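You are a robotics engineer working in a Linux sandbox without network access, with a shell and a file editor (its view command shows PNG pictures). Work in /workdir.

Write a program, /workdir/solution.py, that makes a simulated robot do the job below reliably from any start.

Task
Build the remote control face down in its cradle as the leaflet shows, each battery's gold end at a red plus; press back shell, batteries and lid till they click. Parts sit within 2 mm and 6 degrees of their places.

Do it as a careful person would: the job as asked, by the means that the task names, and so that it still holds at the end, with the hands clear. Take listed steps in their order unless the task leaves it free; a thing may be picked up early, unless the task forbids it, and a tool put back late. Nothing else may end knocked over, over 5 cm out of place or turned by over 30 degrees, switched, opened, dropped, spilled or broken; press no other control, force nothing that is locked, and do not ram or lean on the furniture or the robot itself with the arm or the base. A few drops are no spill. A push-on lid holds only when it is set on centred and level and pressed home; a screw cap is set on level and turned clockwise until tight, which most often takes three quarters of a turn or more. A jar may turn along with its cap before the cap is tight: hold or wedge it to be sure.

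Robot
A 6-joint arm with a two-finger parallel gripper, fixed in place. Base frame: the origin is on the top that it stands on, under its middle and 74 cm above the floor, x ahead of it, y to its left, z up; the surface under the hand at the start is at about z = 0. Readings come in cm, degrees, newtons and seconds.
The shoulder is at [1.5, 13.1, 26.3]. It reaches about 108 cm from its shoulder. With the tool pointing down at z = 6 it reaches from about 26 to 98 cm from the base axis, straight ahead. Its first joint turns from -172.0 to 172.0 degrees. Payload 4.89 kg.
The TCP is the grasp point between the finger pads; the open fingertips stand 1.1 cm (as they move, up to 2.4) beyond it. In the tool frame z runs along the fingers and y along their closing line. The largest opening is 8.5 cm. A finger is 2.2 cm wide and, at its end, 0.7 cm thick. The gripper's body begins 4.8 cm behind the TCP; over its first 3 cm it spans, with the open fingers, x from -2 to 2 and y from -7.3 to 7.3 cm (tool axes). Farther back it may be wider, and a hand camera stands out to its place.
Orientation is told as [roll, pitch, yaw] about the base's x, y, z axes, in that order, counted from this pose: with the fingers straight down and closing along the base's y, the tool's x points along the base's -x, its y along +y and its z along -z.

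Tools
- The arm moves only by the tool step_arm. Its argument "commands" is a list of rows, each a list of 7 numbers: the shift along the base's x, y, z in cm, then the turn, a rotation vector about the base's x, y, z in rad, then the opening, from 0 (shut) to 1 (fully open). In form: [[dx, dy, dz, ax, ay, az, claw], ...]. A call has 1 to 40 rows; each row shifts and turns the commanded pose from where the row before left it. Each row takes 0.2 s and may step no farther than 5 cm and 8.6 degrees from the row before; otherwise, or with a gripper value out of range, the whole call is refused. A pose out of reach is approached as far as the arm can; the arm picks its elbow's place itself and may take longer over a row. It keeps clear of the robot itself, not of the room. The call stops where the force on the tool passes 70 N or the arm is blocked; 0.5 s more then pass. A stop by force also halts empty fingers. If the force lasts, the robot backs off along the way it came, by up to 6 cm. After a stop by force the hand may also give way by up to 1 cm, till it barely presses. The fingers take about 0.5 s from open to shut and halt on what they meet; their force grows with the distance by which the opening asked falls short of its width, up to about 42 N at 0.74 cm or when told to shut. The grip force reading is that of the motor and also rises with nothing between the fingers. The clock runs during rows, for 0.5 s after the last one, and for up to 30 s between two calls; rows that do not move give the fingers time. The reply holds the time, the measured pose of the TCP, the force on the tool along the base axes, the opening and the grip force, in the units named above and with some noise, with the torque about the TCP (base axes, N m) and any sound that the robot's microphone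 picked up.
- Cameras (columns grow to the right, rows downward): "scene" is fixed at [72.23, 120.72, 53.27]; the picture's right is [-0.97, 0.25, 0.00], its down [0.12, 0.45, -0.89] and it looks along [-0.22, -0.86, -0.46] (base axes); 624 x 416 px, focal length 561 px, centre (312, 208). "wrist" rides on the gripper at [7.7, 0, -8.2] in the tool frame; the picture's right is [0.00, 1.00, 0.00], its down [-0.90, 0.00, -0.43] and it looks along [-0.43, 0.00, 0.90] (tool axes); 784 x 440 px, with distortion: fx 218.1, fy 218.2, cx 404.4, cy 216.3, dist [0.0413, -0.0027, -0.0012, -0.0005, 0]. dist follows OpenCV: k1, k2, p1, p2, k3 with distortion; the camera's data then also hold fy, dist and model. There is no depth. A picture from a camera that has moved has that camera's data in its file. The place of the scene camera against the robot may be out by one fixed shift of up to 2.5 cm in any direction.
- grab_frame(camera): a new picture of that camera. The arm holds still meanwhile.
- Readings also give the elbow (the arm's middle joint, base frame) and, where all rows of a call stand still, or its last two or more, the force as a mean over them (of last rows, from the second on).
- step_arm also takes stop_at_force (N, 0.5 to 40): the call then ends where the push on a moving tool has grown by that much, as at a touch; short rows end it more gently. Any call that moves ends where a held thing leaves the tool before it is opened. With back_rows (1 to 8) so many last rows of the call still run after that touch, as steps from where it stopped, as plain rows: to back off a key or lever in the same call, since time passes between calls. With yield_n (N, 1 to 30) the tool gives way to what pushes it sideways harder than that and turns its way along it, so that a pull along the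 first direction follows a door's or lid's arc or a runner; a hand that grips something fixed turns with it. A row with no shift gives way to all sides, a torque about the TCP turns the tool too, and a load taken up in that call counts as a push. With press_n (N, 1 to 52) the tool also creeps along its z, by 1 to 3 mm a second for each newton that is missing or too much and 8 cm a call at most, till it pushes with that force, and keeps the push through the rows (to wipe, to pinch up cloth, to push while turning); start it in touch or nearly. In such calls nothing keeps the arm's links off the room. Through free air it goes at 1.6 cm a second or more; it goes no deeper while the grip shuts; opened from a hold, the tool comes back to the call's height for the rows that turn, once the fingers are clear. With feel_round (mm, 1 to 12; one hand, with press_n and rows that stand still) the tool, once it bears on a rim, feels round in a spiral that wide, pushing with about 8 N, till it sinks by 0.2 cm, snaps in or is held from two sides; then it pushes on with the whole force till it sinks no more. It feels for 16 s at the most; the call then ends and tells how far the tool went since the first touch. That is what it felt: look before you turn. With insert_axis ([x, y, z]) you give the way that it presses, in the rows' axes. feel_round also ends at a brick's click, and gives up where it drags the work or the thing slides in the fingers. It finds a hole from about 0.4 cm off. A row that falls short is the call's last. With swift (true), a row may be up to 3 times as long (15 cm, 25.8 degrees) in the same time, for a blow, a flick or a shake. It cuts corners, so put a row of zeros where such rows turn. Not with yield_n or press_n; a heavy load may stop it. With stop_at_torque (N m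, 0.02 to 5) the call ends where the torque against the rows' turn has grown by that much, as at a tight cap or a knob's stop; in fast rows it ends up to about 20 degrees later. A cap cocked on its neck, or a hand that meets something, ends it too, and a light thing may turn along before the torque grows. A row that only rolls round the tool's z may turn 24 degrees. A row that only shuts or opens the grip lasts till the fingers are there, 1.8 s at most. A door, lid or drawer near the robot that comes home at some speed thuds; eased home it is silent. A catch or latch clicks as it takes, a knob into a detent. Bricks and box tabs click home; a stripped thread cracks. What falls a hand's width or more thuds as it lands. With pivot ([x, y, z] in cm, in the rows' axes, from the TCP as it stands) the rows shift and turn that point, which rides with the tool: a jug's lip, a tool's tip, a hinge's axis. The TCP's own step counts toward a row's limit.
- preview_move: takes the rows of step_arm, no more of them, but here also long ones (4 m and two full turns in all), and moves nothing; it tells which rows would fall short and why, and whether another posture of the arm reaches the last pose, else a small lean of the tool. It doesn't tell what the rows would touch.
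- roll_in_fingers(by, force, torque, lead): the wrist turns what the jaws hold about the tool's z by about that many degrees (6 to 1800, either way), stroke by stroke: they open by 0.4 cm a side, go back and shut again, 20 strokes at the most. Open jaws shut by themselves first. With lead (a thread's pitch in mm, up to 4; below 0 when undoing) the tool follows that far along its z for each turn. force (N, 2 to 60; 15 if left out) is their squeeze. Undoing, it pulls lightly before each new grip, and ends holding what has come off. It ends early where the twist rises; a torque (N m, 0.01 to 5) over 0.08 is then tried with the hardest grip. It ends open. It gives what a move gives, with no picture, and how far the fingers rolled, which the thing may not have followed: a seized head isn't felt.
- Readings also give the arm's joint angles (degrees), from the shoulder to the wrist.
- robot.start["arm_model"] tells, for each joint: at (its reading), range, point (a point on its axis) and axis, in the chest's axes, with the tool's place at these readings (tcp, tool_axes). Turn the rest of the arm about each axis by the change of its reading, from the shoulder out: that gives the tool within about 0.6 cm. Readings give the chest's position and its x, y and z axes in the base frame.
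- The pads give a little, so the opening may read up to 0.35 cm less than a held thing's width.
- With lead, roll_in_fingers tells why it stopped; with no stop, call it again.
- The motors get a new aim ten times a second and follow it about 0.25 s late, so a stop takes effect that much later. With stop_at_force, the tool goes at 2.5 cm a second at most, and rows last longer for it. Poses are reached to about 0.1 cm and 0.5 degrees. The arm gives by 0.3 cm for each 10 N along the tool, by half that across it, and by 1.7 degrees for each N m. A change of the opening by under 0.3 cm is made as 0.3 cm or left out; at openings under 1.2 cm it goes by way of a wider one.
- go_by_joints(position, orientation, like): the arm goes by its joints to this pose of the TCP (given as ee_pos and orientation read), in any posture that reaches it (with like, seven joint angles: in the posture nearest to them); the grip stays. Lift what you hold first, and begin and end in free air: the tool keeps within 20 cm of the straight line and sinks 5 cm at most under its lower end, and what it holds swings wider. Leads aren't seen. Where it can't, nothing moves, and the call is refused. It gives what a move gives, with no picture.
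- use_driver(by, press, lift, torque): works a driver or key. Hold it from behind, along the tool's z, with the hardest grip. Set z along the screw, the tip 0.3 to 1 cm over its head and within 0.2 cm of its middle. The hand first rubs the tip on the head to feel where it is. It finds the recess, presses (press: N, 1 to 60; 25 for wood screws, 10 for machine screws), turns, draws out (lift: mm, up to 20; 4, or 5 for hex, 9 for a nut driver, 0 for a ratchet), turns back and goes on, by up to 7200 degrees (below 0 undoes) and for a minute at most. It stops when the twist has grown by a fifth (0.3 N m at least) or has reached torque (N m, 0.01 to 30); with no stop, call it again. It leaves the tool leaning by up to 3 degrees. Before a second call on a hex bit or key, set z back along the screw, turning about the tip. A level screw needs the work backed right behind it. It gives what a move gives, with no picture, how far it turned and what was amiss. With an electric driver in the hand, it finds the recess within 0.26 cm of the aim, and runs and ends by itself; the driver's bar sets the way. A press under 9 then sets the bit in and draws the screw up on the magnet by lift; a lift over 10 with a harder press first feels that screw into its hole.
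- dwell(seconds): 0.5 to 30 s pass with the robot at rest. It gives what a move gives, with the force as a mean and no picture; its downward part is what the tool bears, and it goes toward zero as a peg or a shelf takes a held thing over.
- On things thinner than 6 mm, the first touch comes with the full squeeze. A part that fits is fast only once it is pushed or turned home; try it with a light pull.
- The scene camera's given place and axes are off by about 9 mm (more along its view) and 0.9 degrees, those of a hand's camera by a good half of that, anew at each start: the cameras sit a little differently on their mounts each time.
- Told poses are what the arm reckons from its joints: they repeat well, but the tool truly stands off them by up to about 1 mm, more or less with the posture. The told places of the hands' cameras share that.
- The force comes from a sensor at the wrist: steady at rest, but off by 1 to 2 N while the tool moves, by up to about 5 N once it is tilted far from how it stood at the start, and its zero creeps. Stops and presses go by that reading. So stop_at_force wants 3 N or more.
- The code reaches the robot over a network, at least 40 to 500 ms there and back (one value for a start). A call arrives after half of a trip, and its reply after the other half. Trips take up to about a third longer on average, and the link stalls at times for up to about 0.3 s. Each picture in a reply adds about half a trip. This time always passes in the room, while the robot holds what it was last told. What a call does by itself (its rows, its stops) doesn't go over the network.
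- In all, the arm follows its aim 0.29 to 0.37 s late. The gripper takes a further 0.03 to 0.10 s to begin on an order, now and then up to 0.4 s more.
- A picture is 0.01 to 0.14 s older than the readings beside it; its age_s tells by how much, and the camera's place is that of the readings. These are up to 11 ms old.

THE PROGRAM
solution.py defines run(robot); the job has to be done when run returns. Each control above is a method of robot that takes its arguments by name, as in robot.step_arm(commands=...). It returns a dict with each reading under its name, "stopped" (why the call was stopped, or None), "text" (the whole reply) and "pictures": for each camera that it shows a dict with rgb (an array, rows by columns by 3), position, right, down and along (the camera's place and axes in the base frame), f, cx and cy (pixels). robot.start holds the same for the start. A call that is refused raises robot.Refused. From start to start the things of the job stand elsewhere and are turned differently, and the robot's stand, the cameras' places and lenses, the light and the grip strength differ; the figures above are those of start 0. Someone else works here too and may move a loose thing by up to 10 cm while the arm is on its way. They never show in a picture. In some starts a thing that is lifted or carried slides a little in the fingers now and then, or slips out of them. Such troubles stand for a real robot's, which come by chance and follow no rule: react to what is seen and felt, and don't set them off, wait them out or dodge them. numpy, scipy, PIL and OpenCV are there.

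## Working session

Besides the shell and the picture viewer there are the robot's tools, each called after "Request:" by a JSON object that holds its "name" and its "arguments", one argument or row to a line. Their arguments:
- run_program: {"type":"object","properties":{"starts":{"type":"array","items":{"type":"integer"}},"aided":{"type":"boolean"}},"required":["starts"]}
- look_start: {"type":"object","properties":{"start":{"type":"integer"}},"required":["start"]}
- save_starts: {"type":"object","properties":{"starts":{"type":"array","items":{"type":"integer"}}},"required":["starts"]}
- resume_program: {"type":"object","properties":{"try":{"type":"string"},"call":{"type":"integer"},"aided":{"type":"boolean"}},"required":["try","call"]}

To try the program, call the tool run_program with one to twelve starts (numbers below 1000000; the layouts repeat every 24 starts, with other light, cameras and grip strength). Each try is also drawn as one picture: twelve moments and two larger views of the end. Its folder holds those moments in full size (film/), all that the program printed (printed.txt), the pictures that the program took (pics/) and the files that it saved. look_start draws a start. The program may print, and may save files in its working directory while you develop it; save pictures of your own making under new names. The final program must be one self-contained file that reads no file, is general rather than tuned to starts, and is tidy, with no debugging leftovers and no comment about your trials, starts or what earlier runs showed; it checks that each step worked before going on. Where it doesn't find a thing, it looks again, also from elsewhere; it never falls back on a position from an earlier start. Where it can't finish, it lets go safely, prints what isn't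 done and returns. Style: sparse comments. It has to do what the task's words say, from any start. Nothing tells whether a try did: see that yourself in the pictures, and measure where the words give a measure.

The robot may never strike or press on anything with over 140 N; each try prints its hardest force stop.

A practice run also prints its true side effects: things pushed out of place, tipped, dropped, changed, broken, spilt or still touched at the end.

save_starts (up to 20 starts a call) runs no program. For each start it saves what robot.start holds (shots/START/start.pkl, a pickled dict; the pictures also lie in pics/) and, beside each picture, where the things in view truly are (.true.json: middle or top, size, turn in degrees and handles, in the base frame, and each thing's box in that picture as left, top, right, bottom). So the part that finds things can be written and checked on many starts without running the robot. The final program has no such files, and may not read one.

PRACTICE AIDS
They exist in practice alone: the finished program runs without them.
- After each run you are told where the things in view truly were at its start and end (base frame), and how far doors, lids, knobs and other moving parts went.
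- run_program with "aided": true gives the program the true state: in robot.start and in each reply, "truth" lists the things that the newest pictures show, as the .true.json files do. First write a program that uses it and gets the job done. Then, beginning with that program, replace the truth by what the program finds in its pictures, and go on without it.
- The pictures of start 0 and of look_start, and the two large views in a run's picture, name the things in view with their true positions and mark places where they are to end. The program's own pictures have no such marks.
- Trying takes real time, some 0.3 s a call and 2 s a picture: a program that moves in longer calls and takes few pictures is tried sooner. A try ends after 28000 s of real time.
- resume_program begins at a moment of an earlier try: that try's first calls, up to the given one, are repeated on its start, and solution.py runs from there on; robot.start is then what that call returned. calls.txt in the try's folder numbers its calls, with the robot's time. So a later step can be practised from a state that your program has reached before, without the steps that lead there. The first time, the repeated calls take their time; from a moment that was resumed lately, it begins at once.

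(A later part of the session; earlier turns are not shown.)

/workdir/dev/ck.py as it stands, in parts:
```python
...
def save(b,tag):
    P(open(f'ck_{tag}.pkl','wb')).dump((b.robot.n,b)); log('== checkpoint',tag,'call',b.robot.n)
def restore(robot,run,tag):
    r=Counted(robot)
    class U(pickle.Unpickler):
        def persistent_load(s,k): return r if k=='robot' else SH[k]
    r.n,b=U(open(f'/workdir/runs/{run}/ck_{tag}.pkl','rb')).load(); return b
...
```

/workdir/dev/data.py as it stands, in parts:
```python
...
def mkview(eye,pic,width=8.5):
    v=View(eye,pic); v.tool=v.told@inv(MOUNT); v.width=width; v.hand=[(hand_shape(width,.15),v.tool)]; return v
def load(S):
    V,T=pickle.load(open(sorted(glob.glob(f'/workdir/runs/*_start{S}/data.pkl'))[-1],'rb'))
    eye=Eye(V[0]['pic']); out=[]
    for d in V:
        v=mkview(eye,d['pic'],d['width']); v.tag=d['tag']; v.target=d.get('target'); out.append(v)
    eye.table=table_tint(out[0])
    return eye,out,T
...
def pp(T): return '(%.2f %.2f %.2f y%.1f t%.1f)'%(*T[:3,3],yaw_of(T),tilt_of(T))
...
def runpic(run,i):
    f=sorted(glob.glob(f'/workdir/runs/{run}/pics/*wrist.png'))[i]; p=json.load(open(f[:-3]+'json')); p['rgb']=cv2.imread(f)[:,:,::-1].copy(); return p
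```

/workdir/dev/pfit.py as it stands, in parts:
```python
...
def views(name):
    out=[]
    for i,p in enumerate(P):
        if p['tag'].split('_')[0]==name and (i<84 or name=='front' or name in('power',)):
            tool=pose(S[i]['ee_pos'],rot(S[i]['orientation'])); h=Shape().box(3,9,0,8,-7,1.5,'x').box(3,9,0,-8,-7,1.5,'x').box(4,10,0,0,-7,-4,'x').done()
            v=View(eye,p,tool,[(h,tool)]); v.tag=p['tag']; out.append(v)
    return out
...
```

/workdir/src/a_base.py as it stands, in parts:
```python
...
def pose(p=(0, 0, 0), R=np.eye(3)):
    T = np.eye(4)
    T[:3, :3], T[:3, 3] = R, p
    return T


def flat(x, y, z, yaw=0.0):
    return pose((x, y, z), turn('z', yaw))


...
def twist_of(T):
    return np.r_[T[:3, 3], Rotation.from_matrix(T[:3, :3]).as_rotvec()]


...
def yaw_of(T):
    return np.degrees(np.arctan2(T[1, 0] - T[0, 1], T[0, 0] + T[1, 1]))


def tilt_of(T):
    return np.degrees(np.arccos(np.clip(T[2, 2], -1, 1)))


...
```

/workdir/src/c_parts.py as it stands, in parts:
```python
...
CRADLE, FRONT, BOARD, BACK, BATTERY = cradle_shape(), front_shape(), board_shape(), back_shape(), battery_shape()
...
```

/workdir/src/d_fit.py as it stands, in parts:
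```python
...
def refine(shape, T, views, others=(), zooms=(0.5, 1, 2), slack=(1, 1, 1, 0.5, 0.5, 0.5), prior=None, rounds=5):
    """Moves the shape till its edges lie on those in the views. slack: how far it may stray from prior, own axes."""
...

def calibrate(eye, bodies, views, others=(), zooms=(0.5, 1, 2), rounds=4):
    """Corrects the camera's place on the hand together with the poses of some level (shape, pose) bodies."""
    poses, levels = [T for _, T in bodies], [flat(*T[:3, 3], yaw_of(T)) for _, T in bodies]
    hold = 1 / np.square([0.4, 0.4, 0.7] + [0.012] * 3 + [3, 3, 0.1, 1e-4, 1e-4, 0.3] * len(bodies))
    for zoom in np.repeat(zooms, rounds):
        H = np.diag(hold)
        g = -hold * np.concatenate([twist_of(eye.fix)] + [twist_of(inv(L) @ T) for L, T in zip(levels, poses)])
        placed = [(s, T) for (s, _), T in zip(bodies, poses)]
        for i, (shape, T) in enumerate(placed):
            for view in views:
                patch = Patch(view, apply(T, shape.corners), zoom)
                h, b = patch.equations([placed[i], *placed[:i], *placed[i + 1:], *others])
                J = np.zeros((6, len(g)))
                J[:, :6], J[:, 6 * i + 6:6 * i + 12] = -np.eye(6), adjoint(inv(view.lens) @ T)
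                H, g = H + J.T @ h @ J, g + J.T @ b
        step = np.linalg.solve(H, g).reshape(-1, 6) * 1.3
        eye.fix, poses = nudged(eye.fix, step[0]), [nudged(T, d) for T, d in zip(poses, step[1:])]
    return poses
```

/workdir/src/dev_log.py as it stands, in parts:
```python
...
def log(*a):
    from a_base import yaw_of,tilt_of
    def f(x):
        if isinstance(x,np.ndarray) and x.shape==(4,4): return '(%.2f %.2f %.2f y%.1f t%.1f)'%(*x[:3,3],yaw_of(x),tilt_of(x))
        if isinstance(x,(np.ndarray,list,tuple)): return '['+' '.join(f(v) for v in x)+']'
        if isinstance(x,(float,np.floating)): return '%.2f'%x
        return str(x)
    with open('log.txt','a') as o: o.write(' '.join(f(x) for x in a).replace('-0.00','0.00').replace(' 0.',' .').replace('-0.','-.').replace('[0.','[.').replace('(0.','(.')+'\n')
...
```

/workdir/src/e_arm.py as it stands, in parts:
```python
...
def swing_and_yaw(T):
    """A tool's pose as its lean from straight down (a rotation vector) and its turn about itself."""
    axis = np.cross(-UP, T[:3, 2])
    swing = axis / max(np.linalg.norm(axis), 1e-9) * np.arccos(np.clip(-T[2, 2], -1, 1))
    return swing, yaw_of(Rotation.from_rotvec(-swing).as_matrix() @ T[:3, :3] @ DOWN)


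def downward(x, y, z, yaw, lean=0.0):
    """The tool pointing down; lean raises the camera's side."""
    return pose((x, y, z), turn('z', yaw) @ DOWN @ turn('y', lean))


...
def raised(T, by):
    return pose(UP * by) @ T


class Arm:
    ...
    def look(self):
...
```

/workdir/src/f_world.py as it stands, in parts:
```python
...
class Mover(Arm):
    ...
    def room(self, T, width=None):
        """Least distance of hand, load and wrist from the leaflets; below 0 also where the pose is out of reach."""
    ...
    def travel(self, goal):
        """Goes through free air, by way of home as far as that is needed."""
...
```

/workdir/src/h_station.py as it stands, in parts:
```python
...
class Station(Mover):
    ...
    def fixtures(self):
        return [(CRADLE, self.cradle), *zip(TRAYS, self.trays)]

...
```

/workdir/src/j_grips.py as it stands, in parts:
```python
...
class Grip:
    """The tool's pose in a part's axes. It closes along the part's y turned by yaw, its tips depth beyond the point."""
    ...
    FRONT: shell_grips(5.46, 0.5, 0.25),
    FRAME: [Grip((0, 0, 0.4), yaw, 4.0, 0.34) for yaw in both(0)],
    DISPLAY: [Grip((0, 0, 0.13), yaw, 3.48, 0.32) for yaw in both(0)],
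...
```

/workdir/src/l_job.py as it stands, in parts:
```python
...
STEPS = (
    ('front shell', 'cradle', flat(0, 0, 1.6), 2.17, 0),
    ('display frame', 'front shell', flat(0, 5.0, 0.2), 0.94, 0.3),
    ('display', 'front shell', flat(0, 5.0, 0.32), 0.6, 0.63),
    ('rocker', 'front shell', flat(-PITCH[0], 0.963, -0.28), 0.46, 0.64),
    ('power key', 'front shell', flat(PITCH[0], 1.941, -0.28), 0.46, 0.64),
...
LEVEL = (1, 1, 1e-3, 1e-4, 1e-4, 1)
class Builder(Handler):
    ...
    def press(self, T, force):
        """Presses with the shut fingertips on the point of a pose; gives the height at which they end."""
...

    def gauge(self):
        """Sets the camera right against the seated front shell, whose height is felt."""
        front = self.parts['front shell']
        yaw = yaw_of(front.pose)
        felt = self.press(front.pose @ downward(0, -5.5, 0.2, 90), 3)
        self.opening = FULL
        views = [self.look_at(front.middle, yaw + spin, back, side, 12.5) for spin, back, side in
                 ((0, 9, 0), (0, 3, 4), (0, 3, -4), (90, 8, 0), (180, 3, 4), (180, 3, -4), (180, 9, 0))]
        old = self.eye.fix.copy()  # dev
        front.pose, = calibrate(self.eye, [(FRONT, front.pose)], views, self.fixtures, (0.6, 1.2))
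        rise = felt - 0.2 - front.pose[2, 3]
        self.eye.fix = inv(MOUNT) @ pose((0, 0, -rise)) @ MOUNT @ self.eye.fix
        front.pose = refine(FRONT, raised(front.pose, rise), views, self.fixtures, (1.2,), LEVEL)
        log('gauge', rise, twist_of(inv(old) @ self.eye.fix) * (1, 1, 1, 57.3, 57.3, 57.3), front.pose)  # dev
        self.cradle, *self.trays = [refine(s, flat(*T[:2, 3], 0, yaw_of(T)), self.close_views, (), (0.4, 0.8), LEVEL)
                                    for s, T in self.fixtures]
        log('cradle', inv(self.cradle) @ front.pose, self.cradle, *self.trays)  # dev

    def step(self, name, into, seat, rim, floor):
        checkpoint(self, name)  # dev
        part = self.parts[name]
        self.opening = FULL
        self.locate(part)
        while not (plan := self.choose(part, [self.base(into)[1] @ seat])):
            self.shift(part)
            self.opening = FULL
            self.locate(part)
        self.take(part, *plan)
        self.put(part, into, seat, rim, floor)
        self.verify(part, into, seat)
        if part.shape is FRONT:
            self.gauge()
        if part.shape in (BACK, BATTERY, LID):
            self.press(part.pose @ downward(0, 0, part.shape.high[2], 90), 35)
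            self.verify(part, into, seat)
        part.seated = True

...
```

```bash
cd /workdir; cat runs/020_start24/log.txt | tr '\n' '~' | sed 's/~  snap/ #/g' | tr '~' '\n'; cat dev/view.py; cat dev/data.py; ls dev runs
```

```text
== checkpoint front_shell call 27
inspect front shell .95 (54.87 52.37 -.09 y115.0 t0.7)
take front shell .81 (54.90 52.39 -.10 y114.9 t0.0) .04 .67
settle [.01 .00 -.03] .16 0
at grip [-.02 .00 -.02] None
gripped 5.48 5.46 18.90 [-.40 -.40 .50]
hold .50 [-.69 .00 .07] [-.02 -.02 .00] # 1
hold .64 [.65 -.24 -.02] [.00 -.01 -.02] # 2
sighted [-.01 .00 .00 .07]
settle [.02 -.02 -.02] .38 2 # 3
put False (-.01 -.04 -.04 y-.3 t0.2) -.05 [-.60 .70 1.80]
verify front shell .91 (.00 -.04 -.08 y-.2 t0.2) # 4
press True .15 [.10 .70 .80] False 
gauge .29 [.02 .16 -.11 .65 -.01 -.07] (55.79 30.52 1.62 y-135.1 t0.0)
cradle (.00 .01 1.62 y-.1 t0.0) (55.79 30.53 .00 y-134.9 t0.0) (44.71 14.99 .00 y-142.3 t0.0) (67.89 41.66 .00 y-134.7 t0.0)
== checkpoint display_frame call 82
inspect display frame .57 (75.50 41.24 1.54 y42.3 t0.9)
take display frame .49 (75.47 41.17 1.58 y-137.8 t0.0) .08 .87
settle [.01 .05 -.06] .18 0
at grip [-.02 .01 -.05] None
gripped 3.72 4.00 .10 [-.20 -.50 -.50]
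hold -.38 [4.88 .18 .45] [-.01 -.15 .06] # 5
hold -.22 [-3.23 -8.42 -.63] [-.10 -.01 -.08] # 6
sighted [.07 .01 .00 .10]
settle [.00 -.02 .04] .23 3 # 7
put False (-.05 .00 .10 y-.1 t0.2) .03 [-.60 .30 2.30]
verify display frame -.15 (.11 -.02 .16 y-.5 t8.5) # 8
== checkpoint display call 124
inspect display .81 (70.17 46.53 1.64 y-132.7 t0.1)
take display .77 (70.17 46.49 1.56 y-132.7 t0.0) .09 .10
settle [.00 -.01 .00] .17 0
at grip [-.04 .03 .02] None
gripped 3.48 3.48 19.60 [.20 -.30 -.50]
hold .52 [.57 1.32 .25] [-.05 .02 -.05] # 9
hold .49 [.55 -.59 .17] [.02 -.01 -.06] # 10
sighted [.07 .04 .00 .15]
settle [-.02 .00 .02] .40 0 # 11
put False (-.04 .00 .68 y-.3 t0.3) .60 [-.80 .10 .10]
verify display .51 (.05 -.13 -.19 y1.9 t1.8) # 12
== checkpoint rocker call 158
inspect rocker .62 (45.55 42.76 .10 y-22.5 t1.1)
take rocker .61 (45.53 42.75 .01 y157.6 t0.0) .10 1.09
settle [-.05 -.05 -.01] .12 1
at grip [-.02 -.07 -.03] None
gripped 3.64 3.70 8.20 [-.60 .00 .20]
hold .53 [-.52 4.27 -1.37] [-.03 .00 -.01] # 13
hold .17 [.47 -6.43 .66] [-.08 .00 -.04] # 14
sighted [.07 .02 .00 .11]
settle [.02 .01 .06] .07 6 # 15
put False (.01 -.01 .77 y0.1 t0.1) .70 [.20 -.10 .20]
verify rocker .43 (.07 .01 .05 y-.7 t2.0) # 16
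== checkpoint power_key call 199
inspect power key .86 (86.70 50.88 .07 y-39.0 t0.7)
shift 1.00 [(86.44 50.57 2.71 y48.4 t169.3) (36.45 46.47 2.69 y51.9 t170.0) (36.68 46.77 .05 y-38.1 t0.0)]
take power key .79 (86.63 50.79 .06 y-38.6 t0.0) .12 .81
settle [.01 -.03 -.07] .36 0
at grip [.03 -.02 -.03] None
gripped 1.44 1.44 15.10 [-.10 .00 .40]
hold .17 [-.33 -.07 -.08] [.02 .00 -.11] # 17
inspect power key .81 (36.77 46.90 .01 y-38.2 t0.7)
take power key .84 (36.75 46.93 -.02 y142.1 t0.0) .05 .77
settle [.00 .00 .08] .42 0
at grip [-.01 .01 -.01] None
gripped 1.48 1.70 2.00 [-.70 -.70 -.60]
hold .17 [-1.43 4.81 10.52] [-.17 .15 -.03] # 18
hold .08 [-1.44 -2.52 5.23] [.05 .04 -.05] # 19
sighted [.13 .05 .00 -.10]
settle [-.01 -.02 .02] .39 5 # 20
put False (-.03 .02 .87 y0.0 t0.4) .63 [-.60 -.70 3.50]
verify power key .36 (.13 .05 .10 y0.4 t5.9) # 21
== checkpoint key_mat call 265
inspect key mat .76 (49.59 -.68 -.10 y-85.6 t0.4)
shift .84 [(47.71 -.83 2.25 y-55.1 t179.6) (35.51 45.27 2.39 y0.0 t180.0) (36.68 46.77 .05 y-38.1 t0.0)]
take key mat .61 (49.61 -.69 -.10 y-85.8 t0.0) .03 .40
settle [.01 -.01 .00] .31 0
at grip [-.01 .02 .03] None
gripped 4.96 4.97 9.00 [-.20 -.20 .20]
hold .25 [-.32 .21 .25] [-.11 .00 -.02] # 22
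inspect key mat .72 (36.65 46.82 .03 y-38.2 t1.4)
take key mat .74 (36.70 46.79 .01 y-38.1 t0.0) .07 1.42
settle [.02 -.02 -.02] .22 0
at grip [-.05 .03 -.03] None
gripped 5.60 5.60 14.30 [-.90 -.60 2.50]
hold .26 [.28 .88 .31] [-.09 .00 .02] # 23
hold .23 [.33 -1.23 .15] [-.05 .02 .06] # 24
sighted [.07 -.02 .00 .33]
settle [.00 .02 .04] .25 1 # 25
put False (-.01 .01 .63 y-.2 t0.1) .58 [.00 .80 -.10]
verify key mat .47 (.09 .00 .10 y-.2 t1.6) # 26
== checkpoint infrared_window call 337
inspect infrared window .76 (29.07 19.98 .05 y18.8 t0.6)
take infrared window .71 (29.06 19.97 .04 y-161.3 t0.0) .02 .62
settle [-.02 -.02 .04] .11 1
at grip [-.04 .03 -.02] None
gripped .80 .78 40.90 [-1.10 -.30 -.60]
hold .04 [-.19 3.28 1.86] [-.06 .04 .02] # 27
hold .00 [.63 .70 .37] [-.03 -.02 .00] # 28
sighted [.17 .15 .00 -.13]
settle [.00 .01 -.04] .40 0 # 29
put True (-.01 .02 .72 y-.2 t0.3) -.05 [-.60 .10 1.40]
verify infrared window .54 (.28 .29 .26 y5.2 t19.8) # 30
== checkpoint circuit_board call 372
inspect circuit board .83 (50.58 15.68 1.63 y-144.4 t0.8)
take circuit board .66 (50.62 15.67 1.59 y-144.3 t0.0) .05 .84
settle [-.04 .03 .04] .24 0
at grip [.06 .04 .07] None
gripped 1.20 1.18 23.20 [-.30 .00 -.30]
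hold .42 [-.24 1.14 .05] [-.06 -.01 .03] # 31
hold .37 [-1.05 -1.51 .23] [.09 -.03 -.07] # 32
sighted [.00 -.01 .00 .38]
settle [.03 -.01 -.03] .15 5 # 33
put False (-.05 .01 .07 y0.1 t0.0) -.05 [-1.40 -.30 3.00]
verify circuit board .79 (-.10 .02 -.05 y1.0 t0.1) # 34
== checkpoint back_shell call 416
inspect back shell .86 (74.44 58.03 .06 y-118.8 t0.3)
take back shell .85 (74.45 57.98 .12 y-118.8 t0.0) .08 .33
settle [.01 -.01 -.03] .12 0
at grip [-.03 .05 .02] None
gripped 5.52 5.48 20.20 [-1.00 .20 -1.20]
hold .59 [.27 .90 .36] [-.05 -.01 .05] # 35
hold .59 [.51 -.18 .01] [-.01 -.01 .03] # 36
sighted [.00 .00 .00 .00]
settle [-.01 -.02 .05] .40 5 # 37
put False (-.06 .06 .23 y0.3 t0.4) -.05 [-.30 .30 3.20]
verify back shell .85 (-.05 .01 .26 y0.4 t1.9) # 38
press False -.10 [-1.10 -1.10 11.80] False 
verify back shell .87 (-.04 -.03 .25 y0.7 t1.7) # 39
== checkpoint first_battery call 463
inspect first battery -.45 (41.98 14.82 2.10 y68.6 t37.5)
import pickle, cv2, numpy as np
def proj(p,X):
    X=np.asarray(X,float)-p['position']; z=X@p['along']; x=X@p['right']/z; y=X@p['down']/z
    k1,k2,p1,p2,_=p.get('dist',[0]*5); r=x*x+y*y; g=1+k1*r+k2*r*r
    return np.stack([p['cx']+p['f']*(x*g+2*p1*x*y+p2*(r+2*x*x)),p['cy']+p.get('fy',p['f'])*(y*g+p1*(r+2*y*y)+2*p2*x*y)],-1)
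def crop(im,c,w,h,k,gam=1.0,gain=1.0):
    M=np.array([[k,0,-k*c[0]+w/2],[0,k,-k*c[1]+h/2]],float)
    o=cv2.warpAffine(im[:,:,::-1],M,(w,h),flags=cv2.INTER_CUBIC)
    return np.clip(255*(gain*o/255.)**gam,0,255).astype(np.uint8)
def sheet(ims,n,path):
    ims=list(ims)
    while len(ims)%n: ims.append(ims[0]*0)
    cv2.imwrite(path,np.vstack([np.hstack(ims[i:i+n]) for i in range(0,len(ims),n)]))
def lab(im,t):
    im=np.ascontiguousarray(im); cv2.putText(im,str(t),(4,16),0,.55,(0,255,255),1,cv2.LINE_AA); return im
import sys; sys.path[:0]=['/workdir/src','/workdir/dev']
from g_find import *
import pickle,glob,time
from view import sheet,lab,crop
np.set_printoptions(precision=2,suppress=True,linewidth=200)
def mkview(eye,pic,width=8.5):
    v=View(eye,pic); v.tool=v.told@inv(MOUNT); v.width=width; v.hand=[(hand_shape(width,.15),v.tool)]; return v
def load(S):
    V,T=pickle.load(open(sorted(glob.glob(f'/workdir/runs/*_start{S}/data.pkl'))[-1],'rb'))
    eye=Eye(V[0]['pic']); out=[]
    for d in V:
        v=mkview(eye,d['pic'],d['width']); v.tag=d['tag']; v.target=d.get('target'); out.append(v)
    eye.table=table_tint(out[0])
    return eye,out,T
def overlay(v,bodies,zoom=3,gain=1.4,size=None,pts=None,margin=14):
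    pt=Patch(v,apply(bodies[0][1],bodies[0][0].corners) if pts is None else pts,zoom,margin); t,_=pt.draw(bodies)
    im,_=v.sample(*v.eye.pixels(pt.x,pt.y)); im=np.clip(255*(gain*np.maximum(im[:,:,::-1],0)/255)**.7,0,255).astype(np.uint8)
    e=np.zeros(t.shape,bool); e[:-1,:-1]=(t[1:,:-1]!=t[:-1,:-1])|(t[:-1,1:]!=t[:-1,:-1])
    im[e]=(.45*im[e]+.55*np.array([255,0,255])).astype(np.uint8)
    if size:
        o=np.zeros((size[1],size[0],3),np.uint8); k=min(1,size[0]/im.shape[1],size[1]/im.shape[0]); im=cv2.resize(im,None,fx=k,fy=k,interpolation=cv2.INTER_AREA)[:size[1],:size[0]]; o[:im.shape[0],:im.shape[1]]=im; im=o
    return im
def pp(T): return '(%.2f %.2f %.2f y%.1f t%.1f)'%(*T[:3,3],yaw_of(T),tilt_of(T))
def loadall(S):
    eye,V,T=load(S)
    st=pickle.load(open(sorted(glob.glob(f'/workdir/runs/*_start{S}/station.pkl'))[-1],'rb'))
    eye.fix=st['fix']; n=sum(v.tag=='station' for v in V)
    st['survey']=[V[n-11]]+V[n-6:n]; st['close']=V[n-10:n-6]; st['over']=V[:n-11]
    st['fixtures']=[(CRADLE,st['cradle']),*zip(TRAYS,st['trays'])]
    return eye,V[n:],T,st
import json
def runpic(run,i):
    f=sorted(glob.glob(f'/workdir/runs/{run}/pics/*wrist.png'))[i]; p=json.load(open(f[:-3]+'json')); p['rgb']=cv2.imread(f)[:,:,::-1].copy(); return p
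dev:
__pycache__
ba.py
ba2.py
basic.py
ck.py
collect.py
data.py
fing.py
meas.py
models0.py
pfit.py
t_fp.py
t_ir.py
t_pin.py
t_sight.py
t_spots.py
view.py

runs:
002_start1
004_start0
006_start216
007_start216
008_start216
009_start216
010_start0
011_start1
011_start2
011_start3
011_start4
012_start25
012_start26
012_start28
012_start30
012_start35
012_start37
012_start42
012_start43
013_start29
013_start30
013_start31
013_start32
013_start33
013_start34
013_start36
013_start38
013_start39
014_start24
014_start27
014_start40
014_start41
014_start43
014_start44
014_start45
014_start46
014_start47
015_start24
016_start24
017_start24
018_start24
019_start24
020_start24
```

View /workdir/start0/pics/000_scene.png

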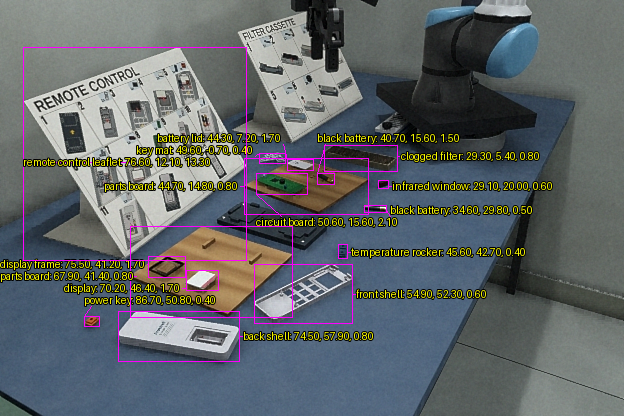

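```bash
cd /workdir; cat > dev/snaps.py <<'E'
"""python snaps.py RUN n1 n2 ... [-r raw only] -> tmp/s.png"""
import sys,glob,cv2,numpy as np
a=[x for x in sys.argv[1:] if not x.startswith('-')]; raw='-r' in sys.argv; big='-b' in sys.argv
run=sorted(glob.glob('/workdir/runs/*'+('' if a[0]=='.' else a[0])+'*'))[-1]
W,H=((400,330) if raw else (600,290))
if big: W,H=int(W*1.33),int(H*1.33)
ims=[]
for n in a[1:]:
    im=cv2.imread(f'{run}/snap{int(n):03d}.jpg')
    if raw: im=im[:,:im.shape[1]//2]
    im=np.clip(255*(1.15*im/255.)**.75,0,255).astype(np.uint8)
    k=min(W/im.shape[1],H/im.shape[0]); im=cv2.resize(im,None,fx=k,fy=k,interpolation=cv2.INTER_AREA if k<1 else cv2.INTER_CUBIC)[:H,:W]
    o=np.zeros((H,W,3),np.uint8); o[:im.shape[0],:im.shape[1]]=im; cv2.putText(o,n,(4,16),0,.55,(0,255,255),1,cv2.LINE_AA); ims.append(o)
n=(4 if raw else 2) if not big else (3 if raw else 2)
n=min(n,len(ims))
while len(ims)%n: ims.append(ims[0]*0)
cv2.imwrite('/workdir/tmp/s.png',np.vstack([np.hstack(ims[i:i+n]) for i in range(0,len(ims),n)]))
E
python dev/snaps.py 020 -r 9 11 13 15 16 17 18 20 23 25 26 29
```

```text
(no output)
```

View /workdir/tmp/s.png

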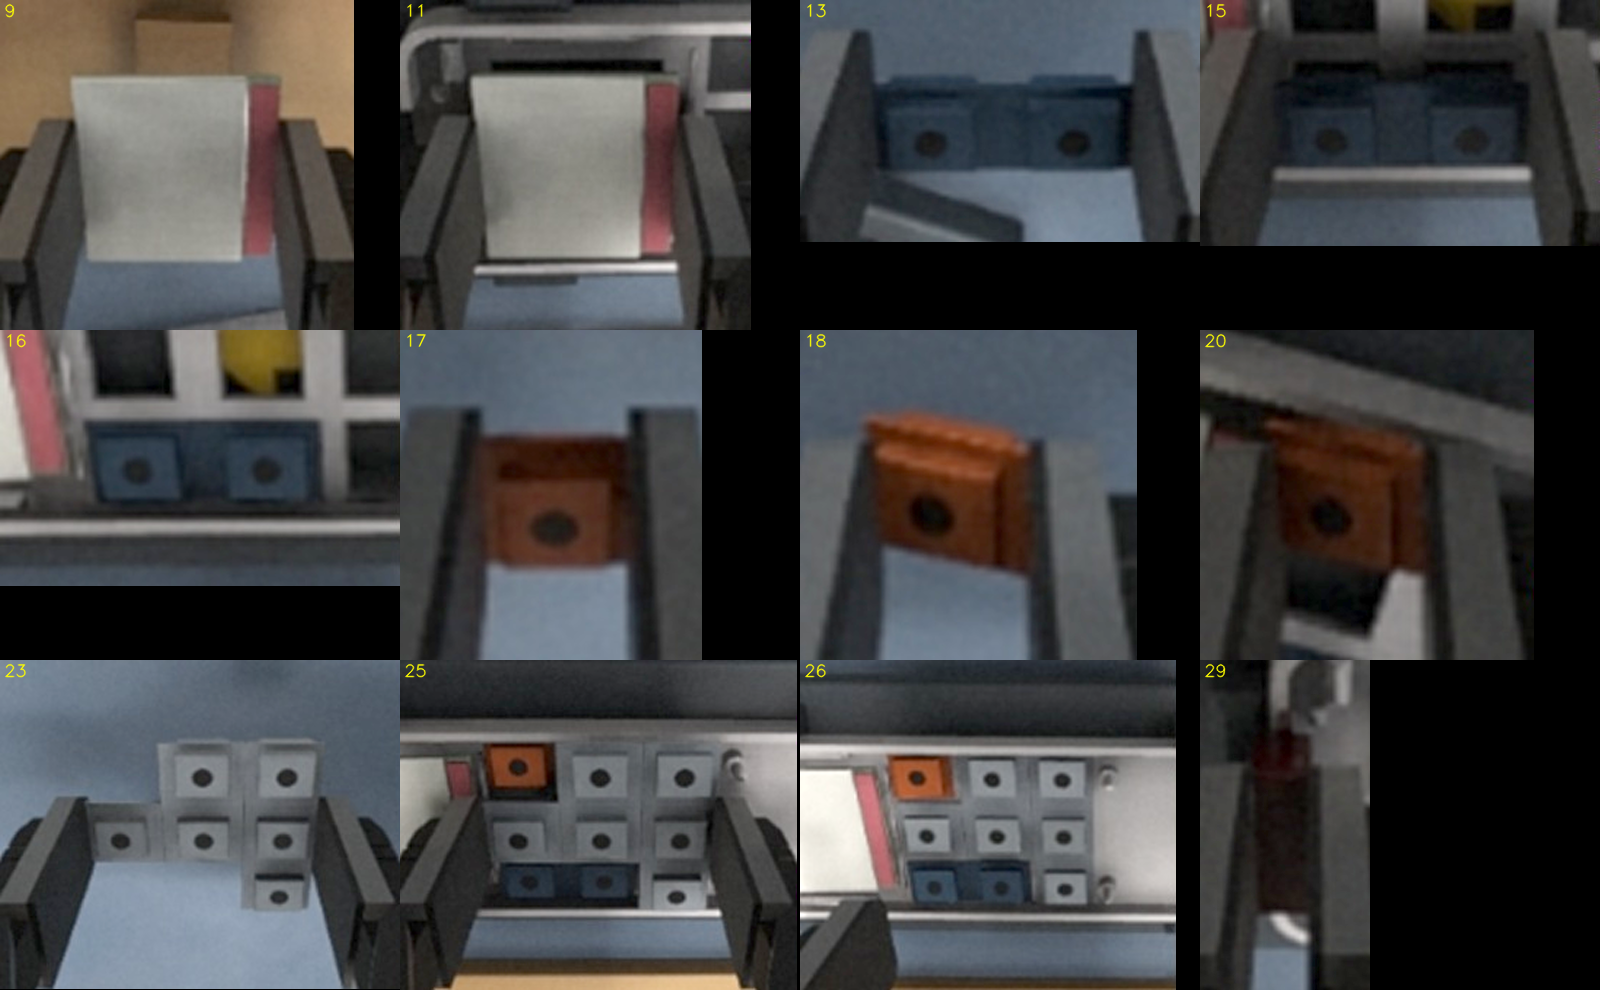

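```bash
cd /workdir; export OMP_NUM_THREADS=1 OPENBLAS_NUM_THREADS=1; head -c 1500 runs/020_start24/calls.txt; echo; ls runs/020_start24/pics | wc -l; ls runs/020_start24/pics | head -8; grep -h -A8 "frame" runs/01[6-9]_start24/log.txt | grep -E "take display frame|gripped|at grip|put|verify display frame" | head -20
```

```text
1 1.5 s step_arm
2 4.3 s step_arm
3 4.4 s grab_frame
4 7.7 s step_arm
5 7.7 s grab_frame
6 12.0 s step_arm
7 12.0 s grab_frame
8 15.7 s step_arm
9 15.8 s grab_frame
10 17.7 s step_arm
11 17.8 s grab_frame
12 24.9 s step_arm
13 25.0 s grab_frame
14 26.9 s step_arm
15 27.0 s grab_frame
16 31.4 s step_arm
17 31.5 s grab_frame
18 33.6 s step_arm
19 33.7 s grab_frame
20 35.8 s step_arm
21 35.9 s grab_frame
22 38.2 s step_arm
23 38.3 s grab_frame
24 40.4 s step_arm
25 40.5 s grab_frame
26 42.6 s step_arm
27 42.6 s grab_frame
28 75.1 s step_arm
29 75.2 s grab_frame
30 76.7 s step_arm
31 76.8 s grab_frame
32 78.5 s step_arm
33 78.5 s grab_frame
34 88.4 s step_arm
35 89.6 s step_arm
36 89.7 s grab_frame
37 91.0 s step_arm
38 91.1 s grab_frame
39 92.4 s step_arm
40 92.5 s grab_frame
41 93.6 s step_arm
42 93.7 s grab_frame
43 95.6 s step_arm
44 97.5 s step_arm
45 99.0 s step_arm
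46 100.5 s step_arm
47 101.8 s step_arm
48 103.0 s step_arm
49 103.1 s grab_frame
50 106.9 s step_arm
51 108.2 s step_arm
52 108.2 s grab_frame
53 109.9 s step_arm
54 111.0 s step_arm
55 112.4 s step_arm
56 114.5 s step_arm
57 114.6 s grab_frame
58 115.9 s step_arm
59 117.2 s step_arm
60 118.5 s step_arm
61 119.5 s step_arm
62 119.6 s grab_frame
63 120.9 s step_arm
64 121.0 s grab_frame
65 126.7 s step_arm
66 128.0 s step_arm
67 130.0 s step_arm
68 131.3 s step_arm
69 135.2 s step_arm
70 135.2 s grab_frame
71 136.7 s step_arm
72 136.8 s grab_frame
73 138.1 s step_arm
74 138.2 s grab_frame
75 142.1 s step_arm
76 
298
000_scene.json
000_scene.png
000_wrist.json
000_wrist.png
003_wrist.json
003_wrist.png
006_wrist.json
006_wrist.png
```

```bash
cd /workdir; export OMP_NUM_THREADS=1 OPENBLAS_NUM_THREADS=1; cat > dev/t_cal.py <<'E'
import sys; sys.path[:0]=['/workdir/src','/workdir/dev']
from ck import *
from data import *
class R: start=None; Refused=Exception
run='020_start24'
b=restore(R,run,'first_battery')
F=b.parts['front shell'].pose
import os
fs=sorted(glob.glob(f'/workdir/runs/{run}/pics/*wrist.png'))
print(pp(F))
for i,f in enumerate(fs):
    n=int(os.path.basename(f)[:3])
    if n<60 or n>415: continue
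    v=mkview(b.eye,runpic(run,i))
    q=inv(F)@v.lens
    if np.hypot(*q[:2,3])>16: continue
    t=inv(F)@v.tool
    others=b.fixtures[:1]
    A=refine(FRONT,F,[v],others,(0.6,1.2),(.3,.3,1e-4,1e-4,1e-4,.05))
    B=refine(FRONT,F,[v],others,(0.6,1.2),(.3,.3,.3,1e-4,1e-4,.05))
    C=refine(CRADLE,b.cradle,[v],[(FRONT,F)],(0.6,1.2),(.3,.3,1e-4,1e-4,1e-4,.05))
    k=(1,1,1,57.3)
    print(n,'cam',q[:3,3].round(0),'yaw %4.0f'%swing_and_yaw(t)[1],twist_of(inv(F)@A)[[0,1,2,5]]*k,twist_of(inv(F)@B)[[0,1,2,5]]*k,twist_of(inv(b.cradle)@C)[[0,1,2,5]]*k)
E
python dev/t_cal.py
```

```text
(55.79 30.52 1.62 y-135.1 t0.0)
62 cam [ 1.  7. 13.] yaw  -89 [-0.   -0.06 -0.    0.8 ] [-0.04 -0.07 -0.09  0.58] [ 0.12  0.04 -0.    1.1 ]
68 cam [ 0.  7. 10.] yaw  -90 [-0.01 -0.04  0.    0.02] [-0.01 -0.04  0.03  0.03] [-0.06 -0.01  0.    0.18]
73 cam [ 3.  7. 14.] yaw  -90 [0.02 0.01 0.   0.11] [0.03 0.02 0.02 0.09] [0.01 0.08 0.   0.44]
76 cam [-3.  7. 14.] yaw  -90 [-0.01  0.02  0.   -0.16] [-0.02  0.02  0.05 -0.14] [-0.03  0.07  0.   -0.25]
84 cam [-8.  0. 13.] yaw   -0 [-0.14 -0.   -0.    0.03] [-0.13 -0.   -0.01  0.02] [-0.13  0.03  0.    0.22]
86 cam [-2.  4. 13.] yaw   -0 [-0.02 -0.05  0.    0.06] [-0.02 -0.04  0.05  0.07] [-0.1  -0.13  0.    0.28]
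88 cam [-2. -4. 13.] yaw    0 [-0.01  0.02  0.    0.07] [-0.01  0.02  0.04 -0.04] [-0.11  0.17  0.    0.07]
90 cam [-1. -7. 13.] yaw   90 [-0.02 -0.04  0.   -0.02] [-0.03 -0.08  0.08  0.01] [-0.09 -0.2   0.   -0.21]
93 cam [ 2. -4. 13.] yaw -180 [0.02 0.03 0.   0.07] [0.02 0.03 0.01 0.08] [0.1  0.14 0.   0.12]
95 cam [ 2.  4. 13.] yaw -180 [ 0.03 -0.01  0.   -0.01] [ 0.03 -0.01  0.03 -0.05] [ 0.08  0.04  0.   -0.1 ]
97 cam [ 8. -0. 13.] yaw  180 [ 0.14  0.01 -0.    0.09] [ 0.12  0.01 -0.03  0.11] [ 0.11  0.01  0.   -0.12]
108 cam [-15.   1.  14.] yaw  177 [0. 0. 0. 0.] [0. 0. 0. 0.] [0. 0. 0. 0.]
114 cam [-14.   6.  14.] yaw  177 [0. 0. 0. 0.] [0. 0. 0. 0.] [0. 0. 0. 0.]
127 cam [-14.   6.  14.] yaw  177 [0. 0. 0. 0.] [0. 0. 0. 0.] [0. 0. 0. 0.]
130 cam [ 7.  5. 13.] yaw -179 [ 0.07  0.   -0.    0.06] [ 0.06 -0.   -0.02  0.05] [0.06 0.02 0.   0.02]
137 cam [ 6.  5. 12.] yaw -180 [ 0.01  0.03 -0.   -0.04] [-0.01  0.01 -0.09  0.  ] [ 0.02  0.04  0.   -0.07]
142 cam [ 5.  2. 15.] yaw -180 [ 0.05  0.02 -0.    0.08] [ 0.02  0.02 -0.09  0.06] [ 0.1   0.07  0.   -0.18]
144 cam [ 5.  8. 15.] yaw -180 [ 0.07  0.02 -0.    0.06] [ 0.06  0.   -0.04  0.03] [0.09 0.04 0.   0.01]
154 cam [-14.  -5.  14.] yaw -178 [0. 0. 0. 0.] [0. 0. 0. 0.] [0. 0. 0. 0.]
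157 cam [-15.   3.  14.] yaw -178 [0. 0. 0. 0.] [0. 0. 0. 0.] [0. 0. 0. 0.]
161 cam [-14.  -1.  13.] yaw -178 [0. 0. 0. 0.] [0. 0. 0. 0.] [0. 0. 0. 0.]
167 cam [-14.  -1.  14.] yaw -178 [0. 0. 0. 0.] [0. 0. 0. 0.] [0. 0. 0. 0.]
171 cam [ 7.  5. 12.] yaw -180 [0.07 0.04 0.   0.34] [ 0.05  0.03 -0.05  0.38] [ 0.05  0.05  0.   -0.02]
174 cam [ 7.  5. 11.] yaw -180 [ 0.06  0.02 -0.    0.07] [ 0.06  0.02 -0.01  0.08] [ 0.01  0.02  0.   -0.02]
179 cam [ 7.  2. 15.] yaw -179 [ 0.12  0.03 -0.    0.04] [ 0.07  0.01 -0.12  0.02] [ 0.11  0.03  0.   -0.05]
181 cam [ 7.  8. 14.] yaw -179 [ 0.13  0.04 -0.    0.07] [ 0.1   0.01 -0.05  0.01] [0.1  0.05 0.   0.2 ]
208 cam [ 7.  0. 12.] yaw  179 [ 0.07  0.02 -0.    0.1 ] [ 0.06  0.02 -0.05  0.09] [ 0.05 -0.    0.   -0.03]
218 cam [ 6.  1. 11.] yaw  180 [ 0.04  0.02 -0.    0.12] [ 0.01  0.02 -0.09  0.11] [ 0.03  0.01  0.   -0.08]
223 cam [ 5. -2. 15.] yaw  180 [ 0.07  0.03 -0.    0.08] [ 0.04  0.02 -0.11 -0.06] [0.1  0.01 0.   0.02]
226 cam [ 5.  4. 15.] yaw  180 [ 0.09  0.02 -0.   -0.08] [ 0.06  0.01 -0.08 -0.13] [0.09 0.05 0.   0.05]
280 cam [ 9.  3. 13.] yaw -169 [ 0.12  0.06 -0.    0.19] [ 0.07  0.04 -0.09  0.16] [0.05 0.08 0.   0.04]
289 cam [ 9.  3. 11.] yaw -164 [ 0.1   0.04 -0.    0.24] [ 0.07  0.04 -0.05  0.22] [0.01 0.08 0.   0.05]
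294 cam [10. -0. 14.] yaw -164 [ 0.13 -0.01 -0.    0.37] [ 0.06 -0.   -0.11  0.29] [0.07 0.06 0.   0.1 ]
296 cam [ 8.  6. 15.] yaw -164 [ 0.13  0.02 -0.    0.18] [ 0.08 -0.   -0.1   0.17] [ 0.09  0.08  0.   -0.03]
361 cam [ 7. -0. 12.] yaw -179 [ 0.06 -0.01 -0.    0.16] [ 0.03 -0.01 -0.1   0.27] [ 0.03 -0.    0.   -0.1 ]
366 cam [ 7. -0. 11.] yaw -179 [ 0.1  0.  -0.   0.3] [ 0.04 -0.01 -0.11  0.12] [ 0.02 -0.02  0.   -0.02]
371 cam [ 7. -3. 14.] yaw -179 [ 0.12  0.03 -0.    0.25] [ 0.07  0.02 -0.1   0.14] [ 0.06  0.02  0.   -0.02]
373 cam [ 7.  3. 14.] yaw -179 [ 0.13  0.13 -0.    0.09] [ 0.1   0.09 -0.06  0.13] [ 0.07  0.02  0.   -0.14]
399 cam [ 8.  8. 14.] yaw -178 [ 0.13  0.14 -0.    0.21] [ 0.1   0.04 -0.09  0.15] [0.07 0.01 0.   0.05]
402 cam [ 8.  8. 12.] yaw -178 [ 0.12  0.11 -0.    0.13] [ 0.06  0.02 -0.12  0.17] [ 0.04 -0.02  0.    0.08]
407 cam [ 8.  5. 15.] yaw -178 [-0.02  0.09 -0.    2.02] [-0.02  0.08 -0.03  1.92] [ 0.09  0.04  0.   -0.08]
409 cam [ 8. 11. 15.] yaw -178 [ 0.17  0.13 -0.    0.1 ] [ 0.1   0.01 -0.13  0.11] [0.1  0.03 0.   0.11]
414 cam [14. -1. 15.] yaw   90 [ 0.06 -0.1   0.   -0.69] [ 0.17 -0.08  0.1  -0.64] [-0.03 -0.08 -0.   -0.5 ]
```

```bash
cd /workdir; export OMP_NUM_THREADS=1 OPENBLAS_NUM_THREADS=1; cat > dev/t_cal.py <<'E'
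import sys; sys.path[:0]=['/workdir/src','/workdir/dev']
from ck import *
from data import *
class R: start=None; Refused=Exception
run='020_start24'
b=restore(R,run,'first_battery')
F=b.parts['front shell'].pose
import os
fs=sorted(glob.glob(f'/workdir/runs/{run}/pics/*wrist.png'))
V={}
for i,f in enumerate(fs):
    n=int(os.path.basename(f)[:3])
    if n in (73,76,84,86,88,90,93,95,97,142,144,179,181,223,226,294,296): V[n]=mkview(b.eye,runpic(run,i))
k6=(1,1,1,57.3,57.3,57.3)
def resid(F):
  for n,v in V.items():
    q=inv(F)@v.lens;t=inv(F)@v.tool
    others=b.fixtures[:1]
    A=refine(FRONT,F,[v],others,(0.6,1.2),(.3,.3,1e-4,1e-4,1e-4,.05))
    B=refine(FRONT,F,[v],others,(0.6,1.2),(.3,.3,.3,1e-4,1e-4,.05))
    k=(1,1,1,57.3)
    print(n,'cam',q[:3,3].round(0),'yaw %4.0f lean %3.0f'%(swing_and_yaw(t)[1],180-tilt_of(t)),twist_of(inv(F)@A)[[0,1,2,5]]*k,twist_of(inv(F)@B)[[0,1,2,5]]*k)
print(twist_of(b.eye.fix)*k6)
for sel in ((84,86,88,90,93,95,97),list(V)):
    F,=calibrate(b.eye,[(FRONT,F)],[V[n] for n in sel],b.fixtures,(0.6,1.2,1.2))
    print(pp(F),twist_of(b.eye.fix)*k6)
resid(F)
E
python dev/t_cal.py; cat runs/020_start24/pics/000_wrist.json | head -c 900; echo; python - <<'E'
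import pickle
s=pickle.load(open('/workdir/shots/0/start.pkl','rb')); print(s['arm_model'])
E
```

```text
[ 0.41  0.56  0.29  1.21 -0.29  0.15]
(55.79 30.52 1.34 y-135.0 t0.0) [ 0.41  0.42  0.54  1.14 -0.29  0.15]
(55.79 30.52 1.45 y-135.1 t0.0) [ 0.41  0.27  0.42  0.24 -0.29  0.19]
73 cam [ 3.  7. 14.] yaw  -90 lean   0 [ 0.01 -0.01  0.   -0.1 ] [ 0.02 -0.01  0.07 -0.13]
76 cam [-3.  7. 14.] yaw  -90 lean   0 [-0.   -0.02  0.    0.07] [-0.02 -0.    0.08  0.11]
84 cam [-9.  0. 13.] yaw   -0 lean  27 [-0.02  0.    0.    0.01] [-0.03 -0.    0.03  0.01]
86 cam [-3.  4. 13.] yaw   -0 lean   4 [-0.   -0.04  0.    0.02] [-0.01 -0.04  0.02  0.03]
88 cam [-3. -4. 13.] yaw    0 lean   5 [0.   0.02 0.   0.  ] [0.   0.02 0.02 0.08]
90 cam [-1. -8. 13.] yaw   90 lean  24 [-0.03  0.09  0.   -0.03] [-0.03  0.07  0.03 -0.04]
93 cam [ 3. -4. 13.] yaw -180 lean   5 [-0.    0.02 -0.    0.13] [-0.01  0.03 -0.02  0.05]
95 cam [ 3.  4. 13.] yaw -180 lean   4 [-0.01 -0.01  0.   -0.01] [-0.   -0.01  0.01 -0.01]
97 cam [ 8. -0. 13.] yaw  180 lean  27 [ 0.01  0.   -0.    0.07] [ 0.    0.01 -0.01  0.14]
142 cam [ 5.  2. 15.] yaw -180 lean   8 [ 0.01  0.02 -0.    0.02] [-0.01  0.01 -0.05  0.1 ]
144 cam [ 5.  8. 15.] yaw -180 lean   8 [ 0.03 -0.    0.    0.04] [0.04 0.02 0.04 0.01]
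179 cam [ 7.  2. 14.] yaw -179 lean   2 [ 0.05  0.02 -0.   -0.06] [-0.04 -0.   -0.13 -0.06]
181 cam [ 8.  8. 14.] yaw -179 lean   2 [ 0.04  0.    0.   -0.03] [ 0.05  0.02  0.03 -0.07]
223 cam [ 6. -2. 15.] yaw  180 lean   2 [ 0.04  0.03 -0.    0.06] [ 0.    0.03 -0.08 -0.07]
226 cam [ 6.  4. 15.] yaw  180 lean   2 [ 0.03  0.02 -0.   -0.15] [ 0.01  0.01 -0.04 -0.12]
294 cam [10. -0. 14.] yaw -164 lean   4 [ 0.04 -0.01 -0.    0.15] [-0.11 -0.02 -0.12  1.02]
296 cam [ 8.  6. 15.] yaw -164 lean   4 [ 0.05 -0.01  0.    0.17] [0.07 0.   0.03 0.17]
{"position": [43.59, 5.58, 37.27], "right": [-0.0023, 1.0, -0.0011], "down": [0.9033, 0.0026, 0.429], "along": [0.429, -0.0, -0.9033], "f": 218.1, "cx": 404.4, "cy": 216.3, "fy": 218.2, "dist": [0.0413, -0.0027, -0.0012, -0.0005, 0], "model": "radial", "age_s": 0.043}
{'at': [18.87, -1.64, 0.0, 113.09, 111.42, 89.99, 18.89], 'range': [[-170.0, 170.0], [-95.0, 112.0], [0.0, 0.0], [2.0, 164.0], [-66.0, 273.0], [-170.0, 170.0], [-175.0, 175.0]], 'point': [[6.0, 0.0, 0.0], [1.54, 13.06, 0.0], [1.54, 13.06, 0.0], [4.62, 0.27, 42.49], [39.15, 12.07, 28.15], [35.04, 24.09, 28.15], [44.5, 27.32, 18.15]], 'axis': [[0.0, 0.0, 1.0], [-0.3234, 0.9462, 0.0], [0.0, 0.0, 0.0], [-0.3234, 0.9462, 0.0], [0.3234, -0.9462, 0.0], [-0.9462, -0.3234, 0.0004], [-0.0004, 0.0, -1.0]], 'slides': [False, False, False, False, False, False, False], 'tcp': [44.49, 27.32, 3.95], 'tool_axes': [[-1.0, 0.0004, 0.0004], [0.0004, 1.0, 0.0], [-0.0004, 0.0, -1.0]]}
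```

```bash
cd /workdir; python - <<'E'
import json
for t in json.load(open('shots/0/pics/000_scene.true.json')) if __import__('os').path.exists('shots/0/pics/000_scene.true.json') else []:
    print(t)
E
ls shots/0 shots/0/pics 2>/dev/null | head; ls pics | head -5
```

```text
time_s
things
shots/0:
pics
start.pkl

shots/0/pics:
000_scene.json
000_scene.png
000_scene.true.json
000_wrist.json
000_wrist.png
```

```bash
cd /workdir; python - <<'E'
import json
for t in json.load(open('shots/0/pics/000_scene.true.json'))['things']:
    t.pop('box',None); print(t)
E
```

```text
{'name': 'front shell', 'centre': [54.9, 52.3, 0.6], 'size': [5.5, 16.2, 1.2], 'yaw': 115.0, 'tilt': 0, 'foot_top_z': [0.0, 1.2]}
{'name': 'display frame', 'centre': [75.5, 41.2, 1.7], 'size': [4.4, 4.0, 0.4], 'yaw': -138.0, 'tilt': 0, 'foot_top_z': [1.5, 1.9]}
{'name': 'display', 'centre': [70.2, 46.4, 1.7], 'size': [3.9, 3.5, 0.3], 'yaw': -133.0, 'tilt': 0, 'foot_top_z': [1.5, 1.8]}
{'name': 'key mat', 'centre': [49.6, -0.7, 0.4], 'size': [5.0, 5.6, 0.8], 'yaw': -86.0, 'tilt': 0, 'foot_top_z': [0.0, 0.8]}
{'name': 'temperature rocker', 'centre': [45.6, 42.7, 0.4], 'size': [1.4, 3.7, 0.8], 'yaw': -23.0, 'tilt': 0, 'foot_top_z': [0.0, 0.8]}
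{'name': 'power key', 'centre': [86.7, 50.8, 0.4], 'size': [1.4, 1.7, 0.8], 'yaw': 141.0, 'tilt': 0, 'foot_top_z': [0.0, 0.8]}
{'name': 'infrared window', 'centre': [29.1, 20.0, 0.6], 'size': [2.9, 0.8, 1.2], 'yaw': 19.0, 'tilt': 0, 'foot_top_z': [0.0, 1.2]}
{'name': 'circuit board', 'centre': [50.6, 15.6, 2.1], 'size': [4.6, 10.9, 1.0], 'yaw': -144.0, 'tilt': 0, 'foot_top_z': [1.6, 2.6]}
{'name': 'back shell', 'centre': [74.5, 57.9, 0.8], 'size': [5.5, 16.2, 1.6], 'yaw': -119.0, 'tilt': 0, 'foot_top_z': [0.0, 1.6]}
{'name': 'black battery', 'centre': [40.7, 15.6, 1.5], 'size': [1.0, 4.4, 1.0], 'yaw': 28.0, 'tilt': 22, 'foot_top_z': [0.6, 2.3]}
{'name': 'black battery', 'centre': [34.6, 29.8, 0.5], 'size': [1.0, 4.4, 1.0], 'yaw': 65.0, 'tilt': 0, 'foot_top_z': [0.0, 1.0]}
{'name': 'battery lid', 'centre': [44.3, 7.2, 1.7], 'size': [3.1, 5.4, 0.2], 'yaw': -142.0, 'tilt': 0, 'foot_top_z': [1.6, 1.8]}
{'name': 'parts board', 'centre': [44.7, 14.8, 0.8], 'size': [18.4, 20.0, 1.6], 'yaw': -142.0, 'tilt': 0, 'foot_top_z': [0.0, 1.6]}
{'name': 'clogged filter', 'centre': [29.3, 5.4, 0.8], 'size': [16.8, 5.0, 1.6], 'yaw': -45.0, 'tilt': 0, 'foot_top_z': [0.0, 1.6]}
{'name': 'parts board', 'centre': [67.9, 41.4, 0.8], 'size': [18.4, 20.0, 1.6], 'yaw': -135.0, 'tilt': 0, 'foot_top_z': [0.0, 1.6]}
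{'name': 'remote control leaflet', 'centre': [76.6, 12.1, 13.3], 'size': [42.0, 19.3, 26.5], 'yaw': -129.0, 'tilt': 0, 'foot_top_z': [0.0, 26.5]}
```

```bash
cd /workdir; python - <<'E'
import re
s=open('src/d_fit.py').read()
s=s.replace('def calibrate(eye, bodies, views, others=(), zooms=(0.5, 1, 2), rounds=4):','def calibrate(eye, bodies, views, others=(), zooms=(0.5, 1, 2), rounds=4, doubt=0.1):')
s=s.replace('"""Corrects the camera\'s place on the hand together with the poses of some level (shape, pose) bodies."""','"""Corrects the camera\'s place on the hand and the poses of level (shape, pose) bodies; doubt is in their heights."""')
s=s.replace('[3, 3, 0.1, 1e-4, 1e-4, 0.3]','[3, 3, doubt, 1e-4, 1e-4, 0.3]')
open('src/d_fit.py','w').write(s)
s=open('src/l_job.py').read()
a=s.index('    def gauge'); b=s.index('    def step')
s=s[:a]+'''    def gauge(self):
        """Sets the camera right against the seated front shell, whose height is felt."""
        front = self.parts['front shell']
        felt = self.press(front.pose @ downward(0, -5.5, 0.2, 90), 3)
        self.opening, views = FULL, []
        for yaw in (0, 180):
            for x, y, z in ((0, 2, 4.2), (0, -4, 7), (6, -3, 6), (7, 4, 4.2), (-2, 6, 5.5)):
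                T = front.pose @ flat(0, 0, 0, yaw) @ downward(x, y * np.cos(np.radians(yaw)), z, 0)
                if self.room(T) > 1:
                    self.travel(T)
                    views.append(self.look())
        old = self.eye.fix.copy()  # dev
        rise = felt - 0.2 - front.pose[2, 3]
        self.eye.fix = inv(MOUNT) @ pose((0, 0, -rise)) @ MOUNT @ self.eye.fix
        front.pose, = calibrate(self.eye, [(FRONT, raised(front.pose, rise))], views, self.fixtures, (0.6, 1.2, 1.2), doubt=1e-4)
        log('gauge', len(views), rise, twist_of(old) * (1, 1, 1, 57.3, 57.3, 57.3), twist_of(self.eye.fix) * (1, 1, 1, 57.3, 57.3, 57.3), front.pose)  # dev
        for v in views:  # dev
            log('  ', twist_of(inv(front.pose) @ refine(FRONT, front.pose, [v], self.fixtures, (1.2,), LEVEL))[[0, 1, 5]] * (1, 1, 57.3))  # dev
        self.cradle, *self.trays = [refine(s, flat(*T[:2, 3], 0, yaw_of(T)), self.close_views, (), (0.4, 0.8), LEVEL)
                                    for s, T in self.fixtures]
        log('cradle', inv(self.cradle) @ front.pose, self.cradle, *self.trays)  # dev

'''+s[b:]
open('src/l_job.py','w').write(s)
s=open('src/j_grips.py').read()
s=s.replace("FRAME: [Grip((0, 0, 0.4), yaw, 4.0, 0.34)","FRAME: [Grip((0, 0, 0.4), yaw, 4.0, 0.44)")
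open('src/j_grips.py','w').write(s)
s=open('src/l_job.py').read()
s=s.replace("flat(0, 5.0, 0.2), 0.94, 0.3)","flat(0, 5.0, 0.2), 0.94, 0.33)")
open('src/l_job.py','w').write(s)
E
cat > solution.py <<'E'
import sys; sys.path[:0]=['/workdir/src','/workdir/dev']
from ck import *
def run(robot):
    b=restore(robot,'020_start24','front_shell')
    for s in STEPS[:3]: b.step(*s)
    save(b,'rocker')
E
cat > dev/L <<'E'
#!/bin/bash
# L [pattern] : compact log of the last (matching) run
cat $(ls -d /workdir/runs/*$1* | tail -1)/log.txt | tr '\n' '~' | sed 's/~  snap/ #/g' | tr '~' '\n'
E
chmod +x dev/L
```

```text
(no output)
```

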